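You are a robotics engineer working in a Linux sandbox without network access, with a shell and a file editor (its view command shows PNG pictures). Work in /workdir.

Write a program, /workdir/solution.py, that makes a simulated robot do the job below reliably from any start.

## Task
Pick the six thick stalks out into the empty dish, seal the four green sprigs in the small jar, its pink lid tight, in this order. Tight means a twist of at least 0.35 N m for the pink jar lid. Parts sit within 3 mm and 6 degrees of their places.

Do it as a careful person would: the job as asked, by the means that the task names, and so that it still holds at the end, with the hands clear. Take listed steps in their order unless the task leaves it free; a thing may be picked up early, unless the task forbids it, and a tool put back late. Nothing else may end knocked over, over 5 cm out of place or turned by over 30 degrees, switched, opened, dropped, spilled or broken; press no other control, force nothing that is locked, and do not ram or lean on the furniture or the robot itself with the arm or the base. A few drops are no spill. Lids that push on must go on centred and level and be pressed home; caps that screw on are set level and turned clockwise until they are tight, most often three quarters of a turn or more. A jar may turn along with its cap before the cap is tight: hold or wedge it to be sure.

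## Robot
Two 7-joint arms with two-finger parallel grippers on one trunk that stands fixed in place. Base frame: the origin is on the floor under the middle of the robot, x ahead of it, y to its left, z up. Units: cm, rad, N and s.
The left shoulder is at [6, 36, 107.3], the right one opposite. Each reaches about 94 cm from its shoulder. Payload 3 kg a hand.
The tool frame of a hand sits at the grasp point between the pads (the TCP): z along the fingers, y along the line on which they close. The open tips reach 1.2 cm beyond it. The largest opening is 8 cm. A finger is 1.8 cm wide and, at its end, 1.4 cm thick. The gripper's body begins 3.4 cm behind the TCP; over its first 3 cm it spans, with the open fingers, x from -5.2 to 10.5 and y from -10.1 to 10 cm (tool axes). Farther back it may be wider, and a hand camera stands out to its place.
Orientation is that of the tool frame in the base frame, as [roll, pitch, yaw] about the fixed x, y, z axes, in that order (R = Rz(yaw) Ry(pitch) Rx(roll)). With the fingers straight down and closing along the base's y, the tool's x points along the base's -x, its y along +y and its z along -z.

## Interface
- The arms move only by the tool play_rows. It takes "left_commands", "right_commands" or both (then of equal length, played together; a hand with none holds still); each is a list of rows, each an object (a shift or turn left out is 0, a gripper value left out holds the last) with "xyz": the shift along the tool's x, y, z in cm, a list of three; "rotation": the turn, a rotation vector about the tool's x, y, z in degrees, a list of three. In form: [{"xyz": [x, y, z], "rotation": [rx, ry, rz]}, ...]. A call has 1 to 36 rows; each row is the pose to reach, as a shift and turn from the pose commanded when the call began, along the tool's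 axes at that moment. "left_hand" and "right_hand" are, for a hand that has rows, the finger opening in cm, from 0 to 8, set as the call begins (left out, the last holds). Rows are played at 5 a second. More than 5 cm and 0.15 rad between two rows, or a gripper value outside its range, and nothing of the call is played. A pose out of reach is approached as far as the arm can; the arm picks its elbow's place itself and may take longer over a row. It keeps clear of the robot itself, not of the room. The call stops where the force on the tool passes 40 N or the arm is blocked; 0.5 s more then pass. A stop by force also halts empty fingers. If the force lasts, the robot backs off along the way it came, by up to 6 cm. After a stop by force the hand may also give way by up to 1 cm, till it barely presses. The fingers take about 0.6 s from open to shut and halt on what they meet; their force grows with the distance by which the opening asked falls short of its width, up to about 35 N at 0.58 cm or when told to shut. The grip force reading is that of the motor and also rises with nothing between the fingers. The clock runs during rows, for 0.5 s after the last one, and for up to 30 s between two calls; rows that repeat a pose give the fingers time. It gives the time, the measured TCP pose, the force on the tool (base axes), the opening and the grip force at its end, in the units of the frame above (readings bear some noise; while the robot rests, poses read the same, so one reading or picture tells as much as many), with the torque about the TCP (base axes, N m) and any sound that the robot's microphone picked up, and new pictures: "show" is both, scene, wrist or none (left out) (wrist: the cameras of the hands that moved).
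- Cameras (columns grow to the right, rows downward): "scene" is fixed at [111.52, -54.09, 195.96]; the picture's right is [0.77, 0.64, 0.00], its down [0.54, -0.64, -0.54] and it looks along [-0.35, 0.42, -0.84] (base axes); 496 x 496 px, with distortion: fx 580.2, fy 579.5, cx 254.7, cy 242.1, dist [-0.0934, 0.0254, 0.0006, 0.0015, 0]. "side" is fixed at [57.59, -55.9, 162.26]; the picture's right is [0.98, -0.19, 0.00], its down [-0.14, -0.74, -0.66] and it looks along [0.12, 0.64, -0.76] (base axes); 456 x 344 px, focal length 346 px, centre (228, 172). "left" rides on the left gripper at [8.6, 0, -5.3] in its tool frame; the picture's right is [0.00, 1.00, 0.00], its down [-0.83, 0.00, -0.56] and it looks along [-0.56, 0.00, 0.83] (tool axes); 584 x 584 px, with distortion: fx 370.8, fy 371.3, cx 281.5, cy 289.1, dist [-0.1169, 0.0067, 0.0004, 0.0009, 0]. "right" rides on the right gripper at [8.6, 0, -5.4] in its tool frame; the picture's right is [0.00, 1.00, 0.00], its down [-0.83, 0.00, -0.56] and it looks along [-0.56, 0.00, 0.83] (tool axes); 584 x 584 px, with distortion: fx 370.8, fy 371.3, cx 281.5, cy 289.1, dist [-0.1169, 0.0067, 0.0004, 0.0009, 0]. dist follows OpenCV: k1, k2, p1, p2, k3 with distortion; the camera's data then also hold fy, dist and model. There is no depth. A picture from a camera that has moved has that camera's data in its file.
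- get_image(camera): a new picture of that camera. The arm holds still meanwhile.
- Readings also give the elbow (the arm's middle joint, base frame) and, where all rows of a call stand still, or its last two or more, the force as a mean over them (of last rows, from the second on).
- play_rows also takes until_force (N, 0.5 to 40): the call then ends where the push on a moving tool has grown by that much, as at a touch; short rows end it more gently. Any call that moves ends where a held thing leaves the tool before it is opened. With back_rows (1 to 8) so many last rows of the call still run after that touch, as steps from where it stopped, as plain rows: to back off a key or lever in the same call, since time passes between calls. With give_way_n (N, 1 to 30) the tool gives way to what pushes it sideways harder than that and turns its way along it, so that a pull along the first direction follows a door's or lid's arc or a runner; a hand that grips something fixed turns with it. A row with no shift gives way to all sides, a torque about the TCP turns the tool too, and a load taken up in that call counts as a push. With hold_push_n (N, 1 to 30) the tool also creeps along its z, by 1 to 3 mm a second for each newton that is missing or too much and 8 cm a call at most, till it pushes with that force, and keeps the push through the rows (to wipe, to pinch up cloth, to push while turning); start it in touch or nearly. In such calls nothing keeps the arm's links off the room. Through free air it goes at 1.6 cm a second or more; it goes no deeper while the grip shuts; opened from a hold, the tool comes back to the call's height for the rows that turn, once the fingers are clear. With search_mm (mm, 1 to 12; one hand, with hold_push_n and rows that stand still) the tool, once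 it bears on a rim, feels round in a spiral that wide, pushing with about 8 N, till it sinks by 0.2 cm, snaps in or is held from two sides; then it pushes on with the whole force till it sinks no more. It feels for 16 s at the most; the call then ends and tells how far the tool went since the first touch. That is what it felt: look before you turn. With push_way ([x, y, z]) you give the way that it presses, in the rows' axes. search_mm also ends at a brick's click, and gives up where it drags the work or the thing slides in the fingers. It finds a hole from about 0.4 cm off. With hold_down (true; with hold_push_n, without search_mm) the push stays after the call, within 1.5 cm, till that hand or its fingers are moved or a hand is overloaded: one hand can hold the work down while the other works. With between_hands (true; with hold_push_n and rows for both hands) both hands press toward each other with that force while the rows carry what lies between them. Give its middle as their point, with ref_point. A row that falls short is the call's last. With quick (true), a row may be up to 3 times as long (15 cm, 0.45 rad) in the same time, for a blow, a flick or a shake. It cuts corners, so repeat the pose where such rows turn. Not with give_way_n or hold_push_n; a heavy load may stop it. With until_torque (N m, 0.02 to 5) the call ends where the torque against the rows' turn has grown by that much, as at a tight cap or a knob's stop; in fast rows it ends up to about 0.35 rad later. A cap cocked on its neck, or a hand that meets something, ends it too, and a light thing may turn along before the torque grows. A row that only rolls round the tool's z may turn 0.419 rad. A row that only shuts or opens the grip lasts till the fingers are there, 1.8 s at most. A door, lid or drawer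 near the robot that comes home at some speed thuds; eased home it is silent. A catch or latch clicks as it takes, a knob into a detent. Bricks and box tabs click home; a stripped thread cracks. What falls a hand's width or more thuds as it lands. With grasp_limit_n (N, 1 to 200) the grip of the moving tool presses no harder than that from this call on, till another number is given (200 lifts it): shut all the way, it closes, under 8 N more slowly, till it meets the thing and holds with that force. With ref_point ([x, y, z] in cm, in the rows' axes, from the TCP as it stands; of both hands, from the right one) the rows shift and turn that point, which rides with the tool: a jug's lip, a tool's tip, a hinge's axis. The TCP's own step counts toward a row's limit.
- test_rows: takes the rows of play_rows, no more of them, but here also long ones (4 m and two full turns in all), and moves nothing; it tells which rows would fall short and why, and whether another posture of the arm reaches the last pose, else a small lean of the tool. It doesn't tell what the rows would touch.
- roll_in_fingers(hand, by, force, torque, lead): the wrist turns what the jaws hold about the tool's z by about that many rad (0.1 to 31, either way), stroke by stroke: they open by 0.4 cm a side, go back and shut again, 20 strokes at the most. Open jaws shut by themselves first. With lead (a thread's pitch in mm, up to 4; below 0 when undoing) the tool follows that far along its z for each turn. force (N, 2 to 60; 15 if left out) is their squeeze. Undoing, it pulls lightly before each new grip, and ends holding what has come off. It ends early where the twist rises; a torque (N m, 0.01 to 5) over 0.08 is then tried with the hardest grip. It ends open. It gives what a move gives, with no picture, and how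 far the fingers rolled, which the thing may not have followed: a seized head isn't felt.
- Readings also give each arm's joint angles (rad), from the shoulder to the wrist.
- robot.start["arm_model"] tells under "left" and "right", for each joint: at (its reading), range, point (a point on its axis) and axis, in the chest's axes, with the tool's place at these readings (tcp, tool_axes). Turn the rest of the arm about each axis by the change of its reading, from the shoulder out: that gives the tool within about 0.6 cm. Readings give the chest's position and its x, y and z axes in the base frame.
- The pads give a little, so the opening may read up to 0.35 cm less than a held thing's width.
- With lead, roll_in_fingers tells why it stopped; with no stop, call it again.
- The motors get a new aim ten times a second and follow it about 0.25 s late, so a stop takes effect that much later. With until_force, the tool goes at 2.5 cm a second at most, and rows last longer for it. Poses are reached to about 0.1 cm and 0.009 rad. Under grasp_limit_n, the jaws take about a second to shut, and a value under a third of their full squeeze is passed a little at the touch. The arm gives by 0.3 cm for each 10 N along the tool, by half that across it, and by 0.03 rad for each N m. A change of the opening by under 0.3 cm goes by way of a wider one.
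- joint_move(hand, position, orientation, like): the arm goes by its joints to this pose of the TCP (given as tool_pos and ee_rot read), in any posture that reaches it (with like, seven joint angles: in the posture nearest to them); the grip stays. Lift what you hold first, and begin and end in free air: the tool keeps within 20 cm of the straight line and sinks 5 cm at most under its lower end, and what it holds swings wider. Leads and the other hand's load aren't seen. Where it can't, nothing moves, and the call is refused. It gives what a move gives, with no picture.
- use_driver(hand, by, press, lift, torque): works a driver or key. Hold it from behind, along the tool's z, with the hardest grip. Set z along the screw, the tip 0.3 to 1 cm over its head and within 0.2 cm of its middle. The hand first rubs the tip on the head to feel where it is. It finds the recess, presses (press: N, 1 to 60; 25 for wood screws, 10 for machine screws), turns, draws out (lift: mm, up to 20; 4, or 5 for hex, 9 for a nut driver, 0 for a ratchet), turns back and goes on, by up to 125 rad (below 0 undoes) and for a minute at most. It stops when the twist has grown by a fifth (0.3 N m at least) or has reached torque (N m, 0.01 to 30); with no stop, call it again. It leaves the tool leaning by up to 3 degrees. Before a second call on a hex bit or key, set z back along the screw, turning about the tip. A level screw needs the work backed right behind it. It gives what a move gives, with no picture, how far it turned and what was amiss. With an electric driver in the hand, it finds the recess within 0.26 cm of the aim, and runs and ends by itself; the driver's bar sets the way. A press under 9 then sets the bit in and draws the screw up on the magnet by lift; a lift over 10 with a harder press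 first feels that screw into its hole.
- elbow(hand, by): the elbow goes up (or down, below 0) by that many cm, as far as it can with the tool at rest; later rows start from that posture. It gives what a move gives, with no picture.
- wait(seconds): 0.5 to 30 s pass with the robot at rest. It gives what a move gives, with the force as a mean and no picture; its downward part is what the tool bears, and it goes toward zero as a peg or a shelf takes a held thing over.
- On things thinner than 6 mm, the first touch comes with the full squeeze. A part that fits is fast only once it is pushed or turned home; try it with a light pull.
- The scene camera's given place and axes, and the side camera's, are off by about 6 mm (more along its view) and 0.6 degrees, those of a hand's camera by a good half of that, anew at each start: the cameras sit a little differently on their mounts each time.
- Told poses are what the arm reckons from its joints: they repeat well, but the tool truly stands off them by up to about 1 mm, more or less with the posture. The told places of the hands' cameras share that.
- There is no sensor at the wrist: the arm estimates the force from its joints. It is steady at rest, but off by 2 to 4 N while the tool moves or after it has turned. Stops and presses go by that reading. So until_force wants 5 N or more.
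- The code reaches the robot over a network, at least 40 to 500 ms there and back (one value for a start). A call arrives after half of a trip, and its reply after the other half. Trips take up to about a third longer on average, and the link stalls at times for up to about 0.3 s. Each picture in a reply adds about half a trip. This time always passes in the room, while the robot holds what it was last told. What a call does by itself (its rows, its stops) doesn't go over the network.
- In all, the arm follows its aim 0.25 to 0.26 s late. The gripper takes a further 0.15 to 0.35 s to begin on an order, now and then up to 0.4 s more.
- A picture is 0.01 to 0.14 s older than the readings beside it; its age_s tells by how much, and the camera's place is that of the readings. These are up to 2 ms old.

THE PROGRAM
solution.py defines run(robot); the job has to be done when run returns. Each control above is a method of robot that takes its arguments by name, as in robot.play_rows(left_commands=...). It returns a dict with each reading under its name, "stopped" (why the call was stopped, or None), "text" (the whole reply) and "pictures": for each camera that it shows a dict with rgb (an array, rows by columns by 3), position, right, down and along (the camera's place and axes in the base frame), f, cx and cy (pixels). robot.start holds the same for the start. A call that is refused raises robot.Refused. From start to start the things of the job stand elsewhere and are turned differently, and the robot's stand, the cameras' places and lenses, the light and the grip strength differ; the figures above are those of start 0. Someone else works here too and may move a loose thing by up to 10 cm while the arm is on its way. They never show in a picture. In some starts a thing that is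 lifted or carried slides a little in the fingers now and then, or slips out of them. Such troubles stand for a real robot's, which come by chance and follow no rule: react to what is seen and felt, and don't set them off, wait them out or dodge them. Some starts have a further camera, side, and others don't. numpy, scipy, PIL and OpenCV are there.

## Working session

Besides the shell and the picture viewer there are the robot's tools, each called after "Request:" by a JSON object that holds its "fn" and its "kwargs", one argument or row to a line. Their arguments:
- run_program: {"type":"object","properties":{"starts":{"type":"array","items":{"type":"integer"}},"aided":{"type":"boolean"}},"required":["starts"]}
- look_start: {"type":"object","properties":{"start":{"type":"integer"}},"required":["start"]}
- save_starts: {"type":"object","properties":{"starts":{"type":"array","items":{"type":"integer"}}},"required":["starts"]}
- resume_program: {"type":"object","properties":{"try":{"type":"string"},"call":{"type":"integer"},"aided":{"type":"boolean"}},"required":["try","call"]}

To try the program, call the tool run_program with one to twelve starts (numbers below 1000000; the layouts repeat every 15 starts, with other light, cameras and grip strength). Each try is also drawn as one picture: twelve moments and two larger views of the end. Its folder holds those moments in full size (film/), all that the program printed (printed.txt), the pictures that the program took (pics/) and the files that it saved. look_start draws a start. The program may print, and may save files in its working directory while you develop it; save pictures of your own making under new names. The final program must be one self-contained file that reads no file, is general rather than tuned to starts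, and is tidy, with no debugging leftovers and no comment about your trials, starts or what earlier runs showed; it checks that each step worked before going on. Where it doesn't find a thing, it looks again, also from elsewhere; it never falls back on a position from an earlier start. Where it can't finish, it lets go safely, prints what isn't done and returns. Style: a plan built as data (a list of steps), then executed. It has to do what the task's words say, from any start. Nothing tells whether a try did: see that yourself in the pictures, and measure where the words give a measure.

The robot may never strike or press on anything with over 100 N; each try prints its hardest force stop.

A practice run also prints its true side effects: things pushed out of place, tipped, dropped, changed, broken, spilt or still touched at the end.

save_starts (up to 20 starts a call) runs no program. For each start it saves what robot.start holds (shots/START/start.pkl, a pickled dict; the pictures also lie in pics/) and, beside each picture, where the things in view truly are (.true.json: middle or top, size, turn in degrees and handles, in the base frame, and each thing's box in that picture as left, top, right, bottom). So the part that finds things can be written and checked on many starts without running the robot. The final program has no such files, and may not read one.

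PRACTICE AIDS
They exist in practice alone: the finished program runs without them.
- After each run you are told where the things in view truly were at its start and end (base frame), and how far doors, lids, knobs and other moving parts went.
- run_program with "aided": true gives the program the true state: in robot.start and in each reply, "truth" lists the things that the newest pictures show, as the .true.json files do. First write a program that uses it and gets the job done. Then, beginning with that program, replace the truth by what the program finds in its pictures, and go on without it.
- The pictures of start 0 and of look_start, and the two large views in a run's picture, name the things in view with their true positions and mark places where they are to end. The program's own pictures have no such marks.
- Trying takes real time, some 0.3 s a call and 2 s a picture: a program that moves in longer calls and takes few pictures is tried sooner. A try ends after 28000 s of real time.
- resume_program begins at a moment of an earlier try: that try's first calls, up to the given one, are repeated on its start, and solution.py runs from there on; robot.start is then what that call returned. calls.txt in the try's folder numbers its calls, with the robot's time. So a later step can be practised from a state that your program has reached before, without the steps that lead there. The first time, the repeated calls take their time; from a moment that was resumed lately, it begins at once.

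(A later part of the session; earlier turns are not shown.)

```bash
cd /workdir && cat src/f_grasp.py
```

```text
# ---------------------------------------------------------------- planning grasps

@dataclass
class Bench:
    """What is known to be on the table."""
    tray: Pan
    dish: Pan = None
    jar: np.ndarray = None
    lid: np.ndarray = None
    clutter: tuple = None
    pieces: list = field(default_factory=list)

    @property
    def table(self):
        return self.tray.table

    @property
    def pans(self):
        return [pan for pan in (self.tray, self.dish) if pan]

    def tops(self, xy, without=None):
        """The height of what stands at these places; zero where nothing does."""
        grid, clutter = self.clutter
        layers = [clutter[grid.cells(xy)]] + [pan.walls(xy) for pan in self.pans if pan is not without]
        for centre, radius, height in ((self.jar, JAR_RADIUS + 0.3, JAR_HEIGHT + 0.3), (self.lid, LID_RADIUS, LID_HEIGHT)):
            if centre is not None and centre is not without:
                layers.append((norm(xy - centre) < radius) * (self.table + height))
        layers += [(piece.distance(xy) < piece.width / 2) * (piece.floor + piece.width)
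                   for piece in self.pieces if piece is not without and piece.score > 0.5]
        return np.max(layers, 0)


def wire(corners, spacing):
    """Points along the closed line through the corners."""
    corners = np.array(corners, float)
    return np.concatenate([np.linspace(a, b, int(norm(b - a) / spacing) + 1, endpoint=False)
                           for a, b in zip(corners, np.roll(corners, -1, 0))])


def gripper_points(opening):
    profile = [(0.92, 0, 1.2), (0.92, 1.4, 1.2), (0.95, 1.4, -0.3), (1.1, 2.45, -2.5), (1.1, 2.65, -3.4), (1.1, 0, -3.4)]
    fingers = [wire([(face * x, side * (opening / 2 + y), z) for x, y, z in profile], 0.6)
               for face in (-1, 1) for side in (-1, 1)]
    body = [wire([(back, -half, z), (front, -half, z), (front, half, z), (back, half, z)], 0.3 * -z - 0.3)
            for back, front, half, z in BODY_SECTIONS]
    return np.concatenate(fingers + body)


def carried(points, places, axes):
    """Points given in tool axes, for each pose of the tool."""
    return np.float32(places[:, None] + points @ axes.swapaxes(1, 2))


class Obstacles:
    """The tops of all that stands around a place, widened by each of the margins."""

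    MARGINS = [(0.2, 0.03, np.inf), (0.4, 0.08, 1.0), (0.8, 0.08, 0.4), (1.6, 0.8, 0.2)]

    def __init__(self, bench, centre, without=None, half=17):
        self.grid, self.table, self.layers = Grid(centre, half, 0.1), bench.table, []
        tops = np.float32(bench.tops(self.grid.xy, without))
        for beside, above, cost in self.MARGINS:
            disc = np.uint8(norm(Grid((0, 0), beside, self.grid.cell).xy) < beside + 0.03)
            self.layers.append((cv2.dilate(tops, disc) + above, cost))

    def cost(self, places, axes, opening, load=None):
        """For each pose of the tool, how tight it is; infinite where the gripper or the load's points collide."""
        own = gripper_points(opening)
        points = carried(own, places, axes)
        total = np.where((points[:, own[:, 2] < -3, 2] < self.table + 1).any(1), np.inf, 0.0)
        if load is not None:
            points = np.concatenate([points, np.broadcast_to(load, (len(points), *load.shape[-2:]))], 1)
        cells = self.grid.cells(points)
        for tops, cost in self.layers:
            total[(points[..., 2] < tops[cells]).any(1)] += cost
        return total


@dataclass
class Grasp:
    """A pose of the tool; load holds points along the piece's axis, in tool axes, once it is held."""
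    arm: Arm
    place: np.ndarray
    axes: np.ndarray
    opening: float
    cost: float
    load: np.ndarray = None


def best_pose(arms, places, axes, opening, cost):
    totals = np.array([cost + arm.strain(places, axes) for arm in arms])
    which, k = np.unravel_index(totals.argmin(), totals.shape)
    return Grasp(arms[which], places[k], axes[k], opening, totals[which, k])


def tilted(yaws, pitches, rolls):
    """Tool axes for all combinations of these angles in degrees, with the pitch and the roll of each."""
    angles = np.array(list(itertools.product(-np.asarray(yaws), pitches, rolls)))
    return FINGERS_DOWN @ Rotation.from_euler("ZYX", angles, degrees=True).as_matrix(), angles[:, 1], angles[:, 2]


def bites(piece):
    """Ways to take a piece: (shift along it, shift across it, skew of the fingers in degrees, opening, cost)."""
    stalk = piece.kind == "stalk"
    for skew, shift, play in itertools.product(range(-60, 61, 15), np.arange(-3, 4) * 0.8 if stalk else (-0.5, 0, 0.5),
                                               (0.3, 0.5)):
        angle = abs(skew) * DEG
        if stalk:
            opening = (STALK_WIDTH + 2 * play) / np.cos(angle) + 1.9 * np.tan(angle)
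        else:
            opening = SPRIG_WIDTH + 3 * play + (SPRIG_LENGTH - SPRIG_WIDTH) * np.sin(angle)
        yield shift, 0.0, skew, opening, 2 * angle ** 2 + abs(shift) * (0.1 if stalk else 1.0) + 0.25 * (play < 0.5)
    for aside in (0.0, -0.3, 0.3, -0.55, 0.55):
        yield 0.0, aside, 90, min(8, piece.length + 1.1), (2.6 if stalk else 1.5) + 2 * abs(aside)


def plan_grasp(bench, piece, arms, handicap):
    """The best grasp of a piece, with the tips on the floor. Its cost is infinite if there is none."""
    stalk, obstacles, found = piece.kind == "stalk", Obstacles(bench, piece.centre, piece), []
    pad = np.array(list(itertools.product(np.linspace(-0.9, 0.9, 19), [0], np.linspace(-0.6, 1.2, 19))))
    for shift, aside, skew, opening, cost in bites(piece):
        swivel = skew % 90 and skew * stalk
        steepest = 19 if skew == 90 and stalk else 550 / max(abs(swivel), 1)
        axes, pitch, roll = tilted(piece.yaw / DEG + skew + np.array([0, 180]),
                                   [p for p in range(-30, 31, 6) if abs(p) < steepest],
                                   np.arange(-2, 3) * (3.5 if stalk and skew < 90 else 1 if stalk else 8))
        pads = pad @ axes.swapaxes(1, 2)
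        biting = abs(pads[..., 2] - pads[..., 2].min(1, keepdims=True) - 0.4 * piece.width) < 0.12
        spot = piece.centre + shift * heading(piece.yaw)
        middle = spot + aside * heading(piece.yaw + np.pi / 2) * ramp(abs(pitch), 18, 6)[:, None]
        places = at_height(middle - (pads[..., :2] * biting[..., None]).sum(1) / biting.sum(1)[:, None],
                           piece.floor - (gripper_points(opening) @ axes[:, 2].T).min(0))
        spine = np.linspace(-0.5, 0.5, 7)[:, None] * (piece.length - piece.width) - shift
        load = at_height(spot + spine * heading(piece.yaw + swivel * DEG), piece.floor + piece.width / 2)
        sole = np.array(list(itertools.product((-1.1, 0, 1.1), np.linspace(-1, 1, 14) * (opening / 2 + 1.4), [1.2])))
        raised = (opening + 2.8) * np.sin(abs(roll) * DEG) / piece.width
        cost = (cost + 0.7 * (pitch / min(steepest, 24)) ** 2 + np.where(raised < 1.05, 1.5 * raised ** 2, np.inf)
                + 3 * piece.litter(carried(sole, places, axes)).mean(1)
                + obstacles.cost(places + 0.05 * UP, axes, opening, load if swivel else None))
        for arm in arms:
            grasp = best_pose([arm], places, axes, opening, cost + handicap(arm))
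            found.append(replace(grasp, load=(load - grasp.place) @ grasp.axes))
            found[-1].dbg = "%s sh%.1f/%.1f sk%d lean%s w%.1f c%.1f" % (arm.side[0], shift, aside, skew, np.round(grasp.axes[2, :2] / DEG), opening, grasp.cost) #DBG
    return min(found, key=lambda grasp: grasp.cost)


def presses(piece):
    """Poses of the shut fingertips on top of a piece: (places, axes, opening, cost)."""
    axes, pitch, _ = tilted(piece.yaw / DEG + np.array([90, 270]), range(-15, 16, 3), [0])
    for along, aside in itertools.product((-1.7, 0, 1.7) if piece.kind == "stalk" else (0,), (0, -0.4, 0.4, -0.75, 0.75)):
        spot = at_height(piece.centre + along * heading(piece.yaw), piece.floor + piece.width / 2)
        yield spot - axes @ (aside, 0, 1.2 + piece.width / 2), axes, 0, abs(along) / 4 + 2 * aside ** 2 + (pitch / 12) ** 2


def rakes(piece, way):
    """Poses of the parted fingertips on the floor, behind a piece that is to go this way."""
    if piece.kind == "stalk" and abs(way @ heading(piece.yaw)) > 0.75:
        return
    across = piece.yaw + np.pi / 2 if piece.kind == "stalk" else bearing(way)
    axes, pitch, _ = tilted(across / DEG + np.array([-20, 0, 20, 160, 180, 200]), range(-44, 45, 4), [0])
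    points = gripper_points(1.0) @ axes.swapaxes(1, 2)
    lowest = points[..., 2].min(1)
    for gap in (1.6, 2.1, 2.6, 3.2):
        places = at_height(piece.centre - gap * way - 1.2 * axes[:, :2, 2], piece.floor - lowest)
        over = ((piece.distance(places[:, None] + points) < piece.width / 2 + 0.3)
                & (points[..., 2] < lowest[:, None] + piece.width)).any(1)
        yield places, axes, 1.0, np.where(over, np.inf, 0.8 + 0.3 * gap + (pitch / 40) ** 2)


def plan_drag(bench, piece, shift, arms):
    """The best pose from which the fingertips take a piece along the floor by shift."""
    obstacles, found = Obstacles(bench, piece.centre + shift / 2, piece), []
    steps = at_height(np.linspace(0, 1, 4)[:, None] * shift, 0)
    spine = at_height(piece.centre + np.linspace(-0.5, 0.5, 5)[:, None] * piece.length * heading(piece.yaw),
                      piece.floor + piece.width / 2)
    for places, axes, opening, cost in itertools.chain(presses(piece), rakes(piece, shift / norm(shift))):
        cost = cost + 0.4 * np.max([obstacles.cost(places + step, axes, opening, spine + step if step.any() else None)
                                    for step in steps], 0)
        found += [best_pose([arm], places, axes, opening, cost + 0.1 * arm.strain(places + steps[-1], axes))
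                  for arm in arms]
    return min(found, key=lambda pose: pose.cost)


def plan_upright(bench, place, opening, arms, without):
    """The best pose with the fingers straight down at this place."""
    axes = tilted(range(0, 360, 6), [0], [0])[0]
    places = np.tile(place, (len(axes), 1))
    return best_pose(arms, places, axes, opening, Obstacles(bench, place, without).cost(places, axes, opening))


def plan_laying(bench, pan, grasp, crowding):
    """The best pose for letting a held piece go just over a pan's floor; crowding gives the cost of its places."""
    arm, opening = grasp.arm, min(8, grasp.arm.width + 0.9)
    spots = Grid(pan.centre, np.divide(pan.size[:2], 2) - 4.7, 1.1, pan.yaw).xy.reshape(-1, 2)
    axes, pitch, roll = tilted(pan.yaw / DEG + np.arange(0, 360, 22.5), range(-24, 25, 8), range(-12, 13, 6))
    load = grasp.load @ axes.swapaxes(1, 2)
    lowest = np.minimum((gripper_points(opening) @ axes[:, 2].T).min(0), load[..., 2].min(1) - 0.3)
    places = at_height(spots[:, None] - load[:, 3, :2], pan.table + PAN_FLOOR + 0.6 - lowest).reshape(-1, 3)
    cost = np.tile(0.6 * (load[..., 2].max(1) - lowest) + (pitch / 40) ** 2 + (roll / 20) ** 2, len(spots))
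    axes = np.tile(axes, (len(spots), 1, 1))
    load = carried(grasp.load, places, axes)
    inside = -pan.outside(load).max(1) - PAN_WALL
    cost = cost + crowding(load) + np.where(inside > 0.6, ramp(inside, 2, 0.6), np.inf)
    few = np.argsort(cost + arm.strain(places, axes))[:2500]
    tight = Obstacles(bench, pan.centre, half=26).cost(places[few], axes[few], opening)
    return best_pose([arm], places[few], axes[few], opening, cost[few] + tight)
```

```bash
cd /workdir && cat src/h_job.py
```

```text
# ---------------------------------------------------------------- the job

class Job(Scout):
    """The steps of the job."""

    def __init__(self, robot):
        super().__init__(robot)
        self.slid = {"tray": np.zeros(2), "dish": np.zeros(2)}
        self.jar_home = self.lid_level = self.lid_seat = None
        self.laid, self.misses = [], []

    def let_go(self):
        """Put whatever is held back where it was taken, and raise the hands."""
        for arm in self.out:
            if arm.holding:
                place, axes = arm.taken_at
                with suppress(Failed):
                    if norm(arm.place - place) > 0.5:
                        arm.travel(place + 12 * UP, axes, place[2] + 12, step=2.5)
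                        arm.feel_down(place, 1.5)
                arm.release(arm.width + 0.8)
            arm.move(at_height(arm.place, max(arm.place[2], self.ceiling)), step=2)

    # ---- making room

    def slide(self, name, shift):
        """Slide the tray or the dish along one of its axes, with the open fingers against the inside of its rim."""
        pan, way = getattr(self.bench, name), shift / norm(shift)
        rim = pan.centre + way * (abs(pan.axes @ way) @ pan.size[:2] / 2 - PAN_FLANGE)
        start = at_height(rim - 2.15 * way, pan.top + 0.55)
        end = start + at_height(1.15 * way + shift, 0)
        axes, pitch, _ = tilted(bearing(way) / DEG + np.array([0, 180]), range(-24, 25, 6), [0])
        ends = end - 1.2 * (axes[..., 2] + UP)
        cost = abs(pitch) / 10 + Obstacles(self.bench, end, pan).cost(ends, axes, 5)
        pose = min((best_pose([arm], ends, axes, 5, cost + arm.strain(ends + start - end, axes)) for arm in self.arms),
                   key=lambda pose: pose.cost + 0.3 * (pose.arm not in self.out))
        say("slide", name, shift, pose.cost) #DBG
        if pose.cost == np.inf:
            raise Failed(f"the {name} cannot be slid")
        self.go(pose.arm, pose.place + start - end, pose.axes, opening=pose.opening)
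        pose.arm.lower(pose.place + start - end)
        pose.arm.follow([(pose.place, pose.axes), (pose.place - at_height(0.6 * way, 0), pose.axes)], step=0.3)
        self.place_pan(name, replace(pan, centre=pan.centre + shift))
        self.slid[name] = self.slid[name] + shift

    def slide_back(self, piece=None):
        """Undo the slides of the dish and the tray, but for those that give this piece room."""
        for name in ("dish", "tray"):
            pan = getattr(self.bench, name)
            for way in pan.ways:
                length = self.slid[name] @ way
                if length < 0.8 or piece and max(pan.outside(piece.centre) + 0.5, -1) < pan.outside(piece.centre - way) < 8:
                    continue
                self.locate_pan(name, self.nearest(pan.centre))
                self.slide(name, -length * way)

    def free_slides(self, name, way):
        """The shifts, the least first, by which a pan can go this way without meeting anything or straying far."""
        pan, shifts = getattr(self.bench, name), []
        rim, normals = pan.outline()
        for length in (1.2, 2.2, 3.2):
            ahead = rim[normals @ way > 0.3] + (length + 0.3) * way
            if self.bench.tops(ahead, pan).max() > pan.table + 2.6 or self.slid[name] @ way + length > 4.5:
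                break
            shifts.append(length * way)
        return shifts

    def slides_away(self, name, piece):
        """The shifts, none among them, that take a pan away from a piece beside it."""
        pan = getattr(self.bench, name)
        if piece.floor > pan.table or pan.outside(piece.centre) > 5:
            return [np.zeros(2)]
        return [np.zeros(2)] + self.free_slides(name, max(pan.ways, key=lambda way: pan.outside(piece.centre - way)))

    def uncover(self):
        """Draw the pans toward the robot, so that what lies under their far flanges comes into sight."""
        self.slide_back()
        for name in self.slid:
            pan = getattr(self.bench, name)
            self.locate_pan(name, self.nearest(pan.centre))
            for shift in self.free_slides(name, min(pan.ways, key=lambda way: way @ self.bench.tray.axes[0]))[-1:]:
                self.slide(name, shift)

    def drag(self, piece, shift):
        """Draw a piece along the floor, under the shut fingertips or ahead of the parted ones."""
        pose = plan_drag(self.bench, piece, shift, self.arms)
        self.go(pose.arm, pose.place, pose.axes, opening=pose.opening)
        level = pose.arm.feel_down(pose.place, 0.8) or 0.0
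        say("drag", shift, pose.opening, pose.cost, level) #DBG
        start = pose.place + UP * (min(level, 0.3) + (0.08 if pose.opening else -0.13))
        end = start + at_height(shift, 0)
        pose.arm.follow([(start, pose.axes), (end, pose.axes), (end + UP, pose.axes)], step=0.25)
        piece.centre = piece.centre + shift

    def make_room(self, piece, cost, handicap):
        """Slide a pan, set the jar aside or drag the piece if that gives a better grasp. Returns whether it did."""
        def bother(remedy):
            tray, dish, jar, drag = remedy
            return 1.5 * jar + 0.6 * drag.any() + sum(0.5 * s.any() + 0.1 * norm(s) for s in (tray, dish, drag))

        bench, best = self.bench, None
        drags = [length * heading(bench.tray.yaw + k * np.pi / 4) for length in (2.5, 5) for k in range(8)]
        outward = piece.centre - bench.tray.centre
        drags = [np.zeros(2)] + [drag for drag in drags if norm(outward + drag) < norm(outward) + 1.2]
        for remedy in sorted(itertools.product(self.slides_away("tray", piece), self.slides_away("dish", piece),
                                               {False, norm(piece.centre - bench.jar) < 14}, drags), key=bother)[1:140]:
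            tray, dish, jar, drag = remedy
            total = bother(remedy)
            changed = replace(bench, tray=replace(bench.tray, centre=bench.tray.centre + tray),
                              dish=replace(bench.dish, centre=bench.dish.centre + dish), jar=None if jar else bench.jar)
            if total < cost and drag.any():
                total += 0.5 * plan_drag(changed, piece, drag, self.arms).cost
            if total < cost:
                total += plan_grasp(changed, replace(piece, centre=piece.centre + drag), self.arms, handicap).cost
            if total < cost:
                cost, best = total, remedy
        if best is None:
            return False
        tray, dish, jar, drag = best
        say("remedy", *best, cost) #DBG
        if jar:
            self.set_jar_aside(piece.centre)
        for name, shift in (("tray", tray), ("dish", dish)):
            if shift.any():
                self.slide(name, shift)
        if not (jar or tray.any() or dish.any()):
            self.drag(piece, drag)
        return True

    def spot_for_jar(self, merit):
        """The free place beside the tray that has the most merit, a function of its room and its position."""
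        bench, arm = self.bench, self.nearest(self.bench.jar)
        grid = Grid(bench.tray.centre, (20, 54), 0.3, bench.tray.yaw)
        room = ndimage.distance_transform_edt(bench.tops(grid.xy, bench.jar) == 0) * grid.cell
        beyond = (grid.xy - grid.centre) @ grid.axes[0]
        free = (room > 4.0) & (beyond > -7) & (arm.slack(at_height(grid.xy, bench.table + 6), FINGERS_DOWN) > 1.5)
        if not free.any():
            raise Failed("there is no free place for the jar")
        return grid.xy[free][merit(room[free], grid.xy[free]).argmax()]

    def set_jar_aside(self, avoid):
        """Carry the open jar, upright, to a roomy place well away from avoid."""
        bench, arm = self.bench, self.nearest(self.bench.jar)
        height = bench.table + JAR_HEIGHT - 2.4
        self.locate_jar(arm)
        spot = self.spot_for_jar(lambda room, xy: np.minimum(room, 9) + np.minimum(norm(xy - avoid), 14)
                                 - 0.25 * norm(xy - bench.jar))
        if self.jar_home is None:
            self.jar_home = bench.jar
        say("move jar", bench.jar, spot) #DBG
        self.take_round(plan_upright(bench, at_height(bench.jar, height), 8, [arm], bench.jar), JAR_RADIUS, 20)
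        self.stand_jar(arm, spot, height)

    def take_round(self, pose, radius, force):
        """Grip the jar or the lid from above."""
        if pose.cost == np.inf:
            raise Failed("there is no room for the hand")
        self.go(pose.arm, pose.place, pose.axes, opening=pose.opening)
        pose.arm.lower(pose.place)
        if abs(pose.arm.grip(force) - 2 * radius) > 0.5:
            raise Failed("the fingers did not close on the jar or its lid")

    def leave_round(self, arm):
        """Let go of the standing jar or its lid. A dip wipes it off a pad, till the lid is seen clear of both."""
        grid, aside = Grid((0, 0), (2, 4.2), 0.05), 0.0
        arm.release(8)
        for _ in range(4):
            place = arm.place + aside * arm.axes[:, 1]
            arm.follow([(goal, arm.axes) for goal in (arm.place - 0.6 * UP, place - 0.6 * UP, place)], step=0.2)
            pink = arm.picture().in_hand("pink", grid, 0) > 0.4
            aside = grid.xy[pink, 1].mean() if pink.mean() > 0.3 else 0.0
            say("aside", aside, pink.mean()) #DBG
            if abs(aside) < 0.6:
                break
        arm.move(at_height(arm.place, self.ceiling), step=1)

    def stand_jar(self, arm, spot, height):
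        """Stand the held jar on the table, carrying it just high enough; height is that of the tool once it stands."""
        bench = self.bench
        pose = plan_upright(bench, at_height(spot, height), 8, [arm], bench.jar)
        way = np.linspace(arm.place[:2], spot, 40)[:, None] + 4 * heading(np.arange(12) * np.pi / 6)
        above = height + max(bench.tops(way, bench.jar).max() - bench.table, 1) + 1.2
        arm.travel(at_height(spot, above), pose.axes, above, step=2.5)
        if arm.feel_down(at_height(spot, height), 1.0) is None:
            raise Failed("the jar did not meet the table")
        self.leave_round(arm)
        bench.jar = spot

    # ---- stalks and sprigs

    def missed(self, piece):
        return sum(piece.distance(xy) < 0.6 for xy in self.misses)

    def pick(self, piece, goal):
        """Take a piece, by choice with the arm that reaches the goal. Returns the grasp."""
        def handicap(arm):
            return 0.8 * ramp(norm(goal - arm.shoulder[:2]), 78, 92)

        for bearable in (2.2 - 1.2 * self.missed(piece), 3.0, 4.0, np.inf):
            piece, views = self.inspect(piece)
            self.bench.pieces = [other for other in self.bench.pieces if not piece.matches(other)]
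            grasp = plan_grasp(self.bench, piece, self.arms, handicap)
            say("  plan", grasp.dbg) #DBG
            if grasp.cost <= bearable or not self.make_room(piece, grasp.cost + max(2.2 - bearable, 0), handicap):
                break
        if grasp.cost == np.inf:
            raise Failed(f"there is no room for the hand at a {piece.kind}")
        arm = grasp.arm
        self.go(arm, grasp.place, grasp.axes, opening=grasp.opening)
        arm.lower(grasp.place + UP * (4 + piece.width))
        across = heading(piece.yaw + np.pi / 2) * (piece.kind == "stalk")
        shift = (self.sight_piece(piece, views + [arm.picture()] * 6).centre - piece.centre) @ across
        level = arm.feel_down(grasp.place + at_height(np.clip(shift, -0.25, 0.25) * across, 0), piece.width + 0.6)
        say("  touch", level) #DBG
        arm.move(at_height(arm.place, grasp.place[2] + (level or 0) + 0.07))
        width = arm.grip(10)
        say("  width", width) #DBG
        if not (0.4 < width < 0.75 or 6 < width < 7.6 if piece.kind == "stalk" else 1.5 < width < 3.4):
            raise Failed(f"the fingers did not close on a {piece.kind} alone")
        arm.move(arm.place + UP * 5, step=1)
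        return grasp

    def lay(self, grasp, pan, crowding):
        """Put the held piece down in a pan. Returns the points along it, or None if the arm does not reach."""
        pose = plan_laying(self.bench, pan, grasp, crowding)
        say("  lay", pose.place, np.round(pose.axes[2, :2] / DEG), pose.cost) #DBG
        if pose.cost == np.inf:
            return None
        self.go(pose.arm, pose.place, pose.axes)
        pose.arm.lower(pose.place)
        pose.arm.release(pose.opening)
        pose.arm.move(pose.place + 4 * UP, step=1)
        return pose.place + grasp.load @ pose.axes.T

    def put_down(self, piece, grasp):
        """Put the held piece down on a bare part of the tray that both arms reach."""
        bench, arm = self.bench, grasp.arm
        views = self.locate_pan("tray", arm, self.look_round(arm, at_height(bench.tray.centre, bench.table), 27, 2))
        grid = Grid(bench.tray.centre, 17, 0.2)
        leaves = blur(fuse((view.sample(points, view.tint("tan") + view.tint("green"))[0], weight)
                           for view, points, weight in sightings(views, bench.pans, grid, 0.4))[0], 5)

        def crowding(load):
            slack = np.min([each.slack(load[:, 3], FINGERS_DOWN) for each in self.arms], 0)
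            return (4 * leaves[grid.cells(load)].mean(1) + 0.3 * np.maximum(2 - slack, 0)
                    + ramp(bench.tray.outside(load[:, 3]), -7, -5))

        load = self.lay(grasp, bench.tray, crowding)
        if load is None:
            raise Failed("the tray is out of reach")
        bench.pieces.append(replace(piece, centre=load[3, :2], yaw=bearing(load[6] - load[0]), score=1.0,
                                    floor=bench.table + PAN_FLOOR, put_down=piece.put_down + 1))

    def into_dish(self, grasp):
        """Lay a held stalk across the dish, apart from the others. Returns whether the arm reaches that far."""
        def crowding(load):
            askew = np.sin(bearing(load[:, 6] - load[:, 0]) - self.bench.dish.yaw)
            slot = wrap((load[:, 3, :2] - self.bench.dish.centre) @ self.bench.dish.axes[1], 2.2)
            return (0.8 * abs(askew) + 0.2 * abs(slot)
                    + sum(3 * ramp(stalk.distance(load).min(1), 1.8, 0.6) for stalk in self.laid))

        self.locate_pan("dish", grasp.arm)
        return self.lay(grasp, self.bench.dish, crowding) is not None

    def into_jar(self, grasp):
        """Let a held sprig go in the jar's mouth. Returns whether the arm reaches that far."""
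        bench, arm = self.bench, grasp.arm
        axes, pitch, _ = tilted(range(0, 360, 15), range(-24, 25, 6), [0])
        lowest = (gripper_points(arm.width + 1) @ axes[:, 2].T).min(0)
        places = at_height(bench.jar - (axes @ grasp.load[3])[:, :2], bench.table + JAR_HEIGHT + 0.35 - lowest)
        swing = abs(arm.twist(places, yaw_and_lean(axes)[0]) - arm.twist(arm.place, arm.yaw))
        pose = best_pose([arm], places, axes, arm.width + 1, abs(pitch) / 10 + 0.1 * swing)
        if pose.cost > 4:
            return False
        offset = pose.place - at_height(bench.jar, 0)
        self.locate_jar(arm)
        self.go(arm, at_height(bench.jar, 0) + offset, pose.axes)
        arm.lower(at_height(bench.jar, 0) + offset)
        arm.release(pose.opening)
        return True

    def count_in_dish(self, brought, closely):
        """How many of the stalks that were brought to the dish lie in it."""
        self.laid = self.stalks_in_dish(self.locate_pan("dish", self.out[0]))
        if closely or len(self.laid) != brought:
            middle = at_height(self.bench.dish.centre, self.bench.table)
            self.laid = self.stalks_in_dish(self.look_round(self.nearest(middle), middle, 23))
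        return min(len(self.laid), brought)

    def beside_jar(self, closely):
        """How many of the sprigs that were brought to the jar have missed it."""
        moved = self.locate_jar(self.nearest(self.bench.jar)) > 0.7
        return max(self.search("sprig", self.bench.jar), 0) if closely or moved else 0

    def bring(self, piece, vessel):
        """Take one piece toward its vessel. Returns whether it may have got there."""
        grasp = None
        try:
            self.slide_back(piece)
            self.bench.pieces.remove(piece)
            grasp = self.pick(piece, vessel)
            among_leaves = piece.floor > self.bench.table and grasp.arm.width < 4 and piece.put_down < 2
            deliver = self.into_dish if piece.kind == "stalk" else self.into_jar
            if not (among_leaves and self.carries_leaves(grasp.arm)) and deliver(grasp):
                return True
            self.put_down(piece, grasp)
            return False
        except Failed as why:
            say("SETBACK", why) #DBG
            dropped = grasp is not None and not grasp.arm.holding
            spot = grasp.arm.place[:2] if dropped else piece.centre
            self.misses.append(piece.centre)
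            self.let_go()
            found = self.search(piece.kind, spot)
            return dropped and found < 1 and norm(spot - vessel) < (18 if piece.kind == "stalk" else 7)

    def gather(self, kind, count):
        """Bring so many stalks into the dish, or so many sprigs into the jar."""
        def promise(piece):
            return piece.score * 0.6 ** self.missed(piece)

        bench, unchecked, known_misses = self.bench, False, len(self.misses)
        brought = done = surveys = 0
        for _ in range(4 * count + 8):
            with suppress(Failed):
                if unchecked:
                    last = done + 1 == count
                    done = self.count_in_dish(brought, last) if kind == "stalk" else done + 1 - self.beside_jar(last)
                    unchecked = False
                if done >= count:
                    return
                piece = max((piece for piece in bench.pieces if piece.kind == kind), key=promise, default=None)
                if piece and (promise(piece) > 0.17 or len(self.misses) <= known_misses + surveys):
                    say("PIECE", done, describe(piece)) #DBG
                    unchecked = self.bring(piece, bench.dish.centre if kind == "stalk" else bench.jar)
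                    brought += unchecked
                elif surveys < 4:
                    known_misses, surveys = len(self.misses), surveys + 1
                    if surveys % 2 == 0:
                        self.uncover()
                    self.survey()
        raise Failed(f"only {done} of the {count} {kind}s are in place")

    # ---- the lid

    def feel_lid(self, arm):
        """Feel with the shut fingers how high over the table the lid on the jar sits."""
        place = at_height(self.bench.jar, self.bench.table + LID_SEATED + LID_HEIGHT + 1.2)
        self.go(arm, place, attitude(arm.yaw_for(place, arm.twist(place, arm.yaw))))
        arm.release(0)
        level = arm.feel_down(place, 1.8)
        arm.move(at_height(place, self.ceiling), step=2)
        say("lid height", level) #DBG
        if level is None:
            raise Failed("the lid is not on the jar")
        return LID_SEATED + level

    def take_lid(self, arm):
        bench = self.bench
        if bench.lid is None:
            self.survey()
        if bench.lid is None:
            raise Failed("the lid is not in sight")
        self.locate_jar(arm, 3)
        near, bench.lid = bench.lid, None
        bench.lid = self.locate_lid(arm, near, LID_HEIGHT)
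        place = at_height(bench.lid, floor_at(bench.pans, bench.lid) + LID_GRIP)
        if plan_upright(bench, place, 7, [arm], bench.lid).cost > 1.5 and norm(bench.lid - bench.jar) < 14:
            self.set_jar_aside(bench.lid)
            self.locate_jar(arm, 3)
        self.take_round(plan_upright(bench, place, 7, [arm], bench.lid), LID_RADIUS, 200)

    def lower_lid(self, arm):
        """Lower the held lid onto the jar's neck, feeling round if it lands on the rim, and let it settle."""
        bench = self.bench
        place = at_height(bench.jar, bench.table + LID_RESTING + LID_GRIP)
        self.go(arm, place, attitude(arm.yaw_for(place, arm.twist(place, arm.yaw))), step=2.5)
        found, score = find_mouth([arm.picture()], Grid(place, 5, 0.04), bench.table + JAR_HEIGHT, JAR_MOUTH)
        say("jar under lid", found - bench.jar, score) #DBG
        if norm(found - bench.jar) > 0.5:
            self.locate_jar(arm, 3)
            place[:2] = bench.jar
            self.go(arm, place, attitude(arm.yaw_for(place, 0)))
        for offset in [np.zeros(2), *(0.2 * heading(np.arange(5) * 4 * np.pi / 5))]:
            level = arm.feel_down(place + at_height(offset, 0), 1.5)
            say("lid on", level) #DBG
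            if level is None:
                break
            if level < 0.45:
                self.leave_round(arm)
                return
            arm.move(at_height(arm.place, place[2] + 1.6), step=0.5)
        raise Failed("the lid did not go onto the neck")

    def set_lid(self):
        """Set the lid level on the jar's neck, unless it lies there already."""
        bench, arm = self.bench, self.nearest(self.bench.jar)
        top = LID_RESTING + LID_HEIGHT
        views = self.look_round(arm, at_height(bench.jar, bench.table + top), 16, 2)
        if find_lid(views, bench.pans, Grid(bench.jar, 4.5, 0.15), top) is None:
            self.take_lid(arm)
            self.lower_lid(arm)
        self.lid_level, origin = self.feel_lid(arm), arm.taken_at
        if self.lid_level > LID_RESTING + 0.4:
            self.grip_lid(arm, 0)
            arm.taken_at = origin
            raise Failed("the lid does not sit level on the neck")
        bench.lid, self.lid_seat = None, self.lid_level - LID_RESTING + LID_SEATED

    def grip_lid(self, arm, twist):
        """Find the jar by its lid, and grip the lid with the wrist wound up by twist."""
        bench = self.bench
        bench.jar = self.locate_lid(arm, bench.jar, self.lid_level + LID_HEIGHT)
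        place = at_height(bench.jar, bench.table + self.lid_level + LID_GRIP)
        self.take_round(Grasp(arm, place, attitude(arm.yaw_for(place, twist)), 7.6, 0), LID_RADIUS, 200)

    def screw(self, arm, angle, **options):
        arm.follow([(arm.place - UP * LID_LEAD * part / (2 * np.pi), turn(-UP * part) @ arm.axes)
                    for part in np.linspace(0, angle, int(angle) + 2)[1:]], **options)

    def run_lid_down(self):
        """Turn the lid down till it is near its seat, pressing on it so that the table holds the jar."""
        arm = self.nearest(self.bench.jar)
        self.grip_lid(arm, np.pi)
        self.screw(arm, 270 * DEG, hold_push_n=22)
        self.leave_round(arm)
        self.lid_level = self.feel_lid(arm)
        if self.lid_level > self.lid_seat + 0.15:
            raise Failed("the lid is not yet near its seat")

    def meeting(self, helper):
        """The helper's pose, level and as near to the jar's place as it reaches, for holding the lifted jar."""
        between = np.mean([arm.shoulder[:2] for arm in self.arms], 0) + (56, 0)
        for xy in np.linspace(self.bench.jar, between, 30):
            way = heading(helper.azimuth(xy) - helper.outward * 55 * DEG)
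            place, axes = at_height(xy, self.bench.table + 17), attitude(bearing(way), way * np.pi / 2)
            if helper.slack(place, axes) > 9:
                break
        return place, axes

    def tighten(self, twist):
        """Lift the jar by its lid, hold it with the other hand, turn the lid up to twist (N m) and stand it down."""
        bench, arm = self.bench, self.nearest(self.bench.jar)
        helper, = (other for other in self.arms if other is not arm)
        self.grip_lid(arm, 100 * DEG)
        height, felt = arm.place[2], 0.0
        place, axes = self.meeting(helper)
        top, waiting = place + 5 * UP, place - 14 * axes[:, 2]
        behind = place - 26 * axes[:, 2] + 4 * UP, attitude(bearing(axes[:, 2]))
        self.use(arm, helper)
        helper.travel(*behind, self.ceiling, opening=8)
        try:
            helper.move(waiting, axes)
            arm.travel(top, attitude(arm.yaw_for(top, 100 * DEG)), height + 6, step=2.5)
            helper.move(place, axes, step=2)
            say("helper", helper.measured()[0] - place, helper.read("joint angles")) #DBG
            if abs(helper.grip(200) - 2 * JAR_RADIUS) > 0.5:
                raise Failed("the jar did not come along with its lid")
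            rest, turned = helper.read("moment")[2], 0.0
            while felt < twist and turned < 220 * DEG:
                angle = (6 if felt < 0.15 else 3) * DEG
                self.screw(arm, angle)
                felt, turned = abs(arm.reply[f"{helper.side}_moment"][2] - rest), turned + angle
                say("twist", turned / DEG, felt, arm.reply[f"{helper.side}_ft_force"], arm.read("moment")) #DBG
        finally:
            helper.release(8)
            helper.move(waiting, axes, step=2)
        home = bench.jar if self.jar_home is None else self.jar_home
        arm.move(at_height(top, height + 6), step=2.5)
        self.stand_jar(arm, self.spot_for_jar(lambda room, xy: -norm(xy - home)), height)
        helper.move(*behind)
        if felt < twist:
            raise Failed("the lid did not come tight")

    def check_jar(self):
        """See that the closed jar stands, and feel that its lid is down on its seat."""
        arm = self.nearest(self.bench.jar)
        self.bench.jar = self.locate_lid(arm, self.bench.jar, LID_SEATED + LID_HEIGHT)
        if self.feel_lid(arm) > self.lid_seat + 0.2:
            raise Failed("the lid is not on its seat")


# The steps: (what is done, by which method, with which arguments, in how many attempts at the most).
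PLAN = [
    ("find the tray", Job.find_tray, {}, 2),
    ("find the things on the bench", Job.survey, {}, 3),
    ("pick the six stalks into the dish", Job.gather, {"kind": "stalk", "count": 6}, 1),
    ("put the four sprigs into the jar", Job.gather, {"kind": "sprig", "count": 4}, 1),
    ("slide the tray and the dish back", Job.slide_back, {}, 3),
    ("set the lid on the jar", Job.set_lid, {}, 4),
    ("run the lid down its thread", Job.run_lid_down, {}, 3),
    ("tighten the lid", Job.tighten, {"twist": 0.6}, 3),
    ("check the closed jar", Job.check_jar, {}, 2),
    ("take the hands away", Job.use, {}, 2),
]


def run(robot):
    job = Job(robot)
    for number, (name, step, arguments, attempts) in enumerate(PLAN):
        for _ in range(attempts):
            try:
                step(job, **arguments)
                break
            except Failed as why:
                print(f"Could not {name}: {why}.")
                with suppress(Failed):
                    job.let_go()
        else:
            print(f"Not done: {'; '.join(name for name, *_ in PLAN[number:])}.")
            return
    print("Done.")
```

```bash
cd /workdir && cat src/b_view.py src/d_find.py
```

```text
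# ---------------------------------------------------------------- pictures

def blur(image, sigma):
    return cv2.GaussianBlur(np.float32(image), (0, 0), sigma)


def pixel_values(image, pixels):
    return ndimage.map_coordinates(image, [pixels[..., 1], pixels[..., 0]], order=1, mode="nearest")


def ramp(value, low, high):
    return np.clip((value - low) / (high - low), 0, 1)


@dataclass(eq=False)
class Camera:
    """What all views of one hand camera share: the correction of its mount, and its colour cast."""
    mount: np.ndarray = field(default_factory=lambda: np.zeros(6))
    cast: np.ndarray = field(default_factory=lambda: np.zeros(2, np.float32))


class View:
    """A picture from a hand camera."""

    def __init__(self, picture, camera, tool_pose, opening):
        self.rgb = np.ascontiguousarray(picture["rgb"], np.uint8)
        self.camera, self.mount, self.tool_pose, self.opening = camera, camera.mount, tool_pose, opening
        self.told_place = np.array(picture["position"], float)
        self.told_axes = np.array([picture[name] for name in ("right", "down", "along")], float).T
        self.lens = np.array([[picture["f"], 0, picture["cx"]],
                              [0, picture.get("fy", picture["f"]), picture["cy"]], [0, 0, 1]])
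        self.distortion = np.array(picture.get("dist", np.zeros(5)), float)
        self.clear = self.past_gripper()
        self.light = np.log(blur(self.rgb.mean(2), 0.8) + 10)

    def pose(self):
        return self.told_place + self.told_axes @ self.mount[:3], self.told_axes @ turn(self.mount[3:])

    @property
    def eye(self):
        return self.pose()[0]

    def project(self, points):
        place, axes = self.pose()
        local = (np.asarray(points, np.float32) - np.float32(place)) @ np.float32(axes)
        depth = np.maximum(local[..., 2], 1e-3)
        x, y = np.clip(local[..., 0] / depth, -2, 2), np.clip(local[..., 1] / depth, -2, 2)
        k1, k2, p1, p2, k3 = self.distortion.tolist()
        r2 = np.minimum(x * x + y * y, 2.5)
        gain = 1 + r2 * (k1 + r2 * (k2 + r2 * k3))
        x, y = x * gain + 2 * p1 * x * y + p2 * (r2 + 2 * x * x), y * gain + 2 * p2 * x * y + p1 * (r2 + 2 * y * y)
        return np.stack([x, y], -1) * np.float32(self.lens.diagonal()[:2]) + np.float32(self.lens[:2, 2])

    def own_rays(self, pixels):
        flat = cv2.undistortPointsIter(np.float64(pixels).reshape(-1, 1, 2), self.lens, self.distortion,
                                       None, None, (cv2.TERM_CRITERIA_COUNT, 20, 0))
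        rays = at_height(flat.reshape(-1, 2), 1.0)
        return rays / norm(rays)[:, None]

    def on_level(self, pixels, z):
        place, axes = self.pose()
        rays = self.own_rays(pixels) @ axes.T
        return place + rays * ((z - place[2]) / np.minimum(rays[:, 2:], -1e-3))

    def past_gripper(self):
        """The mask of the pixels that the gripper does not cover."""
        place, axes = self.tool_pose
        mask = np.ones(self.rgb.shape[:2], np.uint8)
        profile = [(0, 1.2), (1.4, 1.2), (0, -0.7), (2.7, -2.4), (2.7, -3.4), (0, -3.4)]
        for side in (-1, 1):
            corners = np.array([(x, side * (self.opening / 2 + y), z) for x in (-1.05, 1.05) for y, z in profile])
            cv2.fillConvexPoly(mask, cv2.convexHull(np.int32(self.project(place + corners @ axes.T))), 0)
        edge = self.project(place + np.array([(2.4, y, -3.4) for y in (-4, 0, 4)]) @ axes.T)
        mask[int(edge[:, 1].min()):] = 0
        return cv2.erode(mask, np.ones((15, 15), np.uint8))

    def chroma(self):
        """Red and blue over green, as logarithms, less the camera's cast."""
        level = np.log(blur(self.rgb, 0.9) + 8)
        return level[..., [0, 2]] - level[..., [1]] - self.camera.cast

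    def tint(self, name):
        """How well each pixel has the named colour, from 0 to 1."""
        red, blue = np.moveaxis(self.chroma(), -1, 0)
        hue = np.arctan2(red, -blue) / DEG
        if name == "tan":
            return ramp(-blue, 0.08, 0.2) * ramp(hue, 0, 8) * ramp(hue, 52, 40)
        if name == "green":
            return ramp(-blue, 0.25, 0.45) * ramp(hue, -31, -25) * ramp(hue, 2, -4)
        if name == "pink":
            return self.with_glare(ramp(np.minimum(red, 1.5 * blue) * (1 + 4 * ramp(self.light, 5.0, 5.45)), 0.12, 0.26))
        return ramp(np.hypot(red, blue), 0.24, 0.14)

    def with_glare(self, tint):
        """The tint, spread over the overexposed patches that it fringes."""
        patches = ndimage.label(self.light > 5.42)[0]
        edge = (patches > 0) & ~ndimage.binary_erosion(patches)
        fringed = np.bincount(patches.ravel(), (edge * (cv2.dilate(tint, np.ones((7, 7))) - 0.6)).ravel()) > 0
        return np.maximum(tint, fringed[patches])

    def sample(self, points, image=None):
        """The image's values at a 2-D array of points, and whether each point is in sight."""
        pixels = self.project(points)
        values = cv2.remap(self.rgb if image is None else image, pixels, None, cv2.INTER_LINEAR,
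                           borderMode=cv2.BORDER_REPLICATE)
        return values, cv2.remap(self.clear, pixels, None, cv2.INTER_NEAREST) > 0

    def in_hand(self, colour, grid, z):
        """The tint on a grid that lies across the tool at this z, in tool axes."""
        place, axes = self.tool_pose
        return self.sample(place + at_height(grid.xy, z) @ axes.T, self.tint(colour))[0]


class Grid:
    """A level patch of square cells; rows run along its first axis, columns along its second."""

    def __init__(self, centre, half, cell, yaw=0.0):
        self.centre, self.cell = np.array(centre[:2], float), cell
        self.axes = np.array([heading(yaw), heading(yaw + np.pi / 2)])
        self.middle = np.round(np.broadcast_to(half, 2) / cell).astype(int)
        self.shape = tuple(2 * self.middle + 1)
        self.xy = self.centre + (np.moveaxis(np.indices(self.shape), 0, -1) - self.middle) * cell @ self.axes

    def index(self, xy):
        return (np.asarray(xy)[..., :2] - self.centre) @ self.axes.T / self.cell + self.middle

    def cells(self, xy):
        index = np.clip(np.round(self.index(xy)).astype(int), 0, np.array(self.shape) - 1)
        return index[..., 0], index[..., 1]


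def fuse(layers, prior=0.0):
    """The weighted mean of (values, weight) layers, and their total weight."""
    total = weights = 0
    for values, weight in layers:
        total, weights = total + values * weight, weights + np.float32(weight)
    return total / (weights + prior + 1e-6), weights


def crossing(view_a, rays_a, view_b, rays_b):
    """Where pairs of rays come closest, and by what angle they miss each other."""
    (eye_a, axes_a), (eye_b, axes_b) = view_a.pose(), view_b.pose()
    a, b, base = rays_a @ axes_a.T, rays_b @ axes_b.T, eye_b - eye_a
    normal = np.cross(a, b)
    size = np.maximum(norm(normal), 1e-6)
    far_a, far_b = ((np.cross(base, ray) * normal).sum(1) / size ** 2 for ray in (b, a))
    return eye_a + a * far_a[:, None], normal @ base / size / np.hypot(far_a, far_b)


def sight_fingers(views):
    """Shift one camera's mount till the fingers' edges, the same in all its views, fall into place."""
    view = views[0]
    place, axes = view.tool_pose
    outline = np.concatenate([np.linspace(a, b, 10) for line in FINGER_EDGES for a, b in zip(line, line[1:])])
    outline[:, 1] += view.opening / 2
    outline = place + np.concatenate([outline, outline * (1, -1, 1)]) @ axes.T
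    edges = np.minimum(np.median([np.hypot(*np.gradient(v.light)) for v in views], 0), 0.15)
    view.mount[:] = 0

    def fit(shift, image):
        pixels = view.project(outline - (shift @ view.told_axes.T)[..., None, :])
        return pixel_values(image, pixels).mean(-1)

    shifts = np.array(list(itertools.product(np.arange(-1.2, 1.3, 0.12), repeat=3)))
    shift = shifts[fit(shifts, blur(edges, 2)).argmax()]
    edges = blur(edges, 0.8)
    view.mount[:3] = climb(lambda s: fit(s, edges), shift, 0.06)[0]
    return view, outline, view.project(outline)


def calibrate(views):
    """Correct the cameras' mounts by the fingers and by points matched between views. Returns those points."""
    mounts = list({id(view.mount): view.mount for view in views}.values())
    fingers = [sight_fingers([view for view in views if view.mount is mount]) for mount in mounts]
    for view in views:
        view.clear = view.past_gripper()
    sift, matcher = cv2.SIFT_create(1500, contrastThreshold=0.02), cv2.BFMatcher()
    found = [(view, *sift.detectAndCompute(cv2.cvtColor(view.rgb, cv2.COLOR_RGB2GRAY), view.clear))
             for view in views]
    found = [(view, view.own_rays([k.pt for k in keys]), marks) for view, keys, marks in found if len(keys) > 9]
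    pairs = []
    for (view_a, rays_a, marks_a), (view_b, rays_b, marks_b) in itertools.combinations(found, 2):
        if not 3 < norm(view_a.eye - view_b.eye) < 45:
            continue
        best = [m for m, second in matcher.knnMatch(marks_a, marks_b, 2) if m.distance < 0.75 * second.distance]
        a, b = rays_a[[m.queryIdx for m in best]], rays_b[[m.trainIdx for m in best]]
        points, miss = crossing(view_a, a, view_b, b)
        good = (abs(miss) < 0.04) & (points[:, 2] > -10) & (points[:, 2] < min(view_a.eye[2], view_b.eye[2]) - 10)
        if good.sum() > 5:
            pairs.append((view_a, a[good], view_b, b[good]))
    if not pairs:
        return np.zeros((0, 3))
    spread = np.tile([0.25] * 3 + [0.005] * 3, len(mounts))

    def misses(change):
        for mount, values in zip(mounts, (change * spread).reshape(-1, 6)):
            mount[:] = values
        return np.concatenate([crossing(*pair)[1] for pair in pairs] + [
            (view.project(outline) - pixels).ravel() / view.lens[0, 0] for view, outline, pixels in fingers])

    change = np.concatenate(mounts) / spread
    for scale in (0.02, 0.008, 0.003, 0.002, 0.002):
        miss = misses(change)
        weight = 1 / (1 + (miss / scale) ** 2) / 0.004
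        slopes = np.array([(misses(change + 0.01 * step) - miss) / 0.01 * weight for step in np.eye(len(change))])
        change -= np.linalg.solve(slopes @ slopes.T + np.eye(len(change)), slopes @ (miss * weight) + change)
    good = abs(misses(change)) < 0.003
    points = np.concatenate([crossing(*pair)[0] for pair in pairs])
    return points[good[:len(points)]]


# ---------------------------------------------------------------- finding vessels

@dataclass(eq=False)
class Pan:
    """The tray or the dish: a rounded rectangle with a flat flange."""
    centre: np.ndarray
    yaw: float
    size: tuple
    table: float

    @property
    def top(self):
        return self.table + self.size[2]

    @property
    def axes(self):
        return np.array([heading(self.yaw), heading(self.yaw + np.pi / 2)])

    @property
    def ways(self):
        return np.vstack([self.axes, -self.axes])

    def facing(self, yaw):
        """The same pan, with its short axis pointing the way that is nearer to yaw."""
        return replace(self, yaw=yaw + wrap(self.yaw - yaw, np.pi))

    def outside(self, xy):
        """The distance outside the flange's outer edge, below zero within it."""
        over = abs((np.asarray(xy)[..., :2] - self.centre) @ self.axes.T) - np.divide(self.size[:2], 2) + PAN_CORNER
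        u, v = over[..., 0], over[..., 1]
        return np.hypot(np.maximum(u, 0), np.maximum(v, 0)) + np.minimum(np.maximum(u, v), 0) - PAN_CORNER

    def outline(self):
        """Points along the outer edge, and the outward directions there."""
        corners = (np.divide(self.size[:2], 2) - PAN_CORNER) * np.array([(1, 1), (-1, 1), (-1, -1), (1, -1), (1, 1)])
        spine = np.concatenate([[a] * 8 + list(np.linspace(a, b, 24)) for a, b in zip(corners, corners[1:])])
        normals = heading(np.concatenate([k + np.minimum(np.arange(32) / 8, 1) for k in range(4)]) * np.pi / 2)
        return self.centre + (spine + PAN_CORNER * normals) @ self.axes, normals @ self.axes

    def walls(self, xy):
        """The height of the flange and the sloping wall; zero off them."""
        return np.interp(-self.outside(xy), [0, PAN_FLANGE, PAN_WALL], [self.top, self.top, self.table], 0, 0)

    def shows(self, points, eye):
        """Whether points are not hidden by the pan from this eye."""
        at_rim = self.outside(points + (eye - points) * (self.top - points[..., 2:]) / (eye[2] - points[..., 2:]))
        return np.where(self.outside(points) < -2, at_rim < -PAN_FLANGE, at_rim > 0.1) | (points[..., 2] > self.top)


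def surfaces(points):
    """The heights at which the matched points above the floor gather, the commonest first."""
    heights = points[points[:, 2] > 40, 2]
    while len(heights) > 9:
        levels = np.arange(heights.min(), heights.max() + 0.02, 0.02)
        level = levels[np.exp(-((heights[:, None] - levels) / 0.2) ** 2).sum(0).argmax()]
        yield level
        heights = heights[abs(heights - level) > 0.7]


def fit_pan(views, pan, least_seen=0.6):
    """Move a pan's outline onto the bright edge of its flange. Returns it with its score."""
    def moved(x):
        return replace(pan, centre=pan.centre + x[:2], yaw=pan.yaw + x[2] / 15)

    def score(x, reach):
        guess = moved(x)
        points, normals = guess.outline()
        pairs = at_height([points - reach * normals, points + reach * normals], guess.top - 0.2)
        samples = (view.sample(pairs, view.light) for view in views)
        step, seen = fuse((np.tanh(1.5 * (light[0] - light[1])), ok.all(0)) for light, ok in samples)
        return step.sum() / max((seen > 0).sum(), least_seen * len(step)) - 0.01 * x @ x

    change, value = np.zeros(3), 0.0
    for reach in (0.6, 0.15):
        change, value = climb(lambda x: score(x, reach), change, reach)
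    return moved(change), value


def find_pan(views, size, table, grid, avoid=None):
    """Search the grid for a pan of this size that does not overlap avoid."""
    def edges(view):
        light, ok = view.sample(at_height(grid.xy, table + size[2] - 0.2), view.light)
        slope = np.array(np.gradient(blur(light, 1.2)))
        return slope / (np.hypot(*slope) + 0.08), ok

    slope = fuse(map(edges, views), 0.3)[0]
    patch = Grid((0, 0), 21, grid.cell, bearing(grid.axes[0]))
    allowed = True if avoid is None else avoid.outside(grid.xy) > size[0] / 2 - 2.5
    guesses = []
    for yaw in np.arange(-90, 90, 3) * DEG:
        gap = Pan(np.zeros(2), yaw, size, table).outside(patch.xy)
        kernels = np.gradient(ramp(-gap, -0.3, 0.3))
        match = sum(cv2.filter2D(s, -1, k, borderType=cv2.BORDER_CONSTANT) for s, k in zip(slope, kernels)) * allowed
        guesses.append((match.max(), Pan(grid.xy.reshape(-1, 2)[match.argmax()], yaw, size, table)))
    fits = [fit_pan(views, pan) for _, pan in sorted(guesses, key=lambda g: -g[0])[:3]]
    pan, score = max(fits, key=lambda fit: fit[1])
    pan.score = score #DBG
    return pan if score > 0.45 else None


def ring_votes(view, grid, z, radius):
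    """For each cell, how well a thin bright ring around it shows at this height, and how much of it is in sight."""
    light, ok = view.sample(at_height(grid.xy, z), view.light)
    light = blur(light, 1.0 if grid.cell > 0.07 else 1.5)
    uu, uv, vv = (cv2.Sobel(light, -1, k, 2 - k, ksize=3) / 4 for k in range(3))
    weight = ok * (uu + vv < 0) / (np.hypot(uu - vv, 2 * uv) + 0.012)
    patch = Grid((0, 0), radius + 0.3, grid.cell)
    ring, angle = np.exp(-((norm(patch.xy) - radius) / 0.08) ** 2), 2 * bearing(patch.xy)
    ring /= ring.sum()
    votes = -sum(cv2.filter2D(np.float32(part * weight), -1, ring * wave)
                 for part, wave in ((uu - vv, np.cos(angle)), (2 * uv, np.sin(angle))))
    seen = cv2.filter2D(np.float32(ok), -1, ring)
    return votes / np.maximum(seen, 0.3), np.maximum(seen, 0)


def find_mouth(views, grid, z, radius):
    """The likeliest place of a glass jar's open mouth, and its score."""
    def layer(view):
        votes, seen = ring_votes(view, grid, z - 0.16, radius)
        return votes, seen * np.minimum(1, (24 / norm(at_height(grid.xy, z) - view.eye)) ** 2)

    votes = fuse(map(layer, views), 0.5)[0]
    return grid.xy.reshape(-1, 2)[votes.argmax()], votes.max()


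def fit_lid(views, centre, z):
    """Fit the outline of a level lid whose top is at z. Returns its middle and the score."""
    normals = heading(np.arange(0, 360, 5) * DEG)
    images = [np.log(blur(view.rgb[..., 0], 0.8) + 10) + view.tint("pink") for view in views]

    def score(xy, reach):
        layers = []
        for view, image in zip(views, images):
            facing = ((view.eye[:2] - xy - LID_RADIUS * normals) * normals).sum(1) > 0
            pairs = [xy + (LID_RADIUS + side * reach) * normals for side in (-1, 1)]
            value, ok = view.sample(at_height(pairs, z - 0.05 - (LID_HEIGHT - 0.05) * facing), image)
            layers.append((np.tanh(value[0] - value[1]), ok.all(0)))
        step, seen = fuse(layers)
        return step.sum() / max((seen > 0).sum(), 0.6 * len(step))

    value = 0.0
    for reach in (0.7, 0.25, 0.08):
        centre, value = climb(lambda xy: score(xy, reach), centre[:2], reach)
    return centre, value
```

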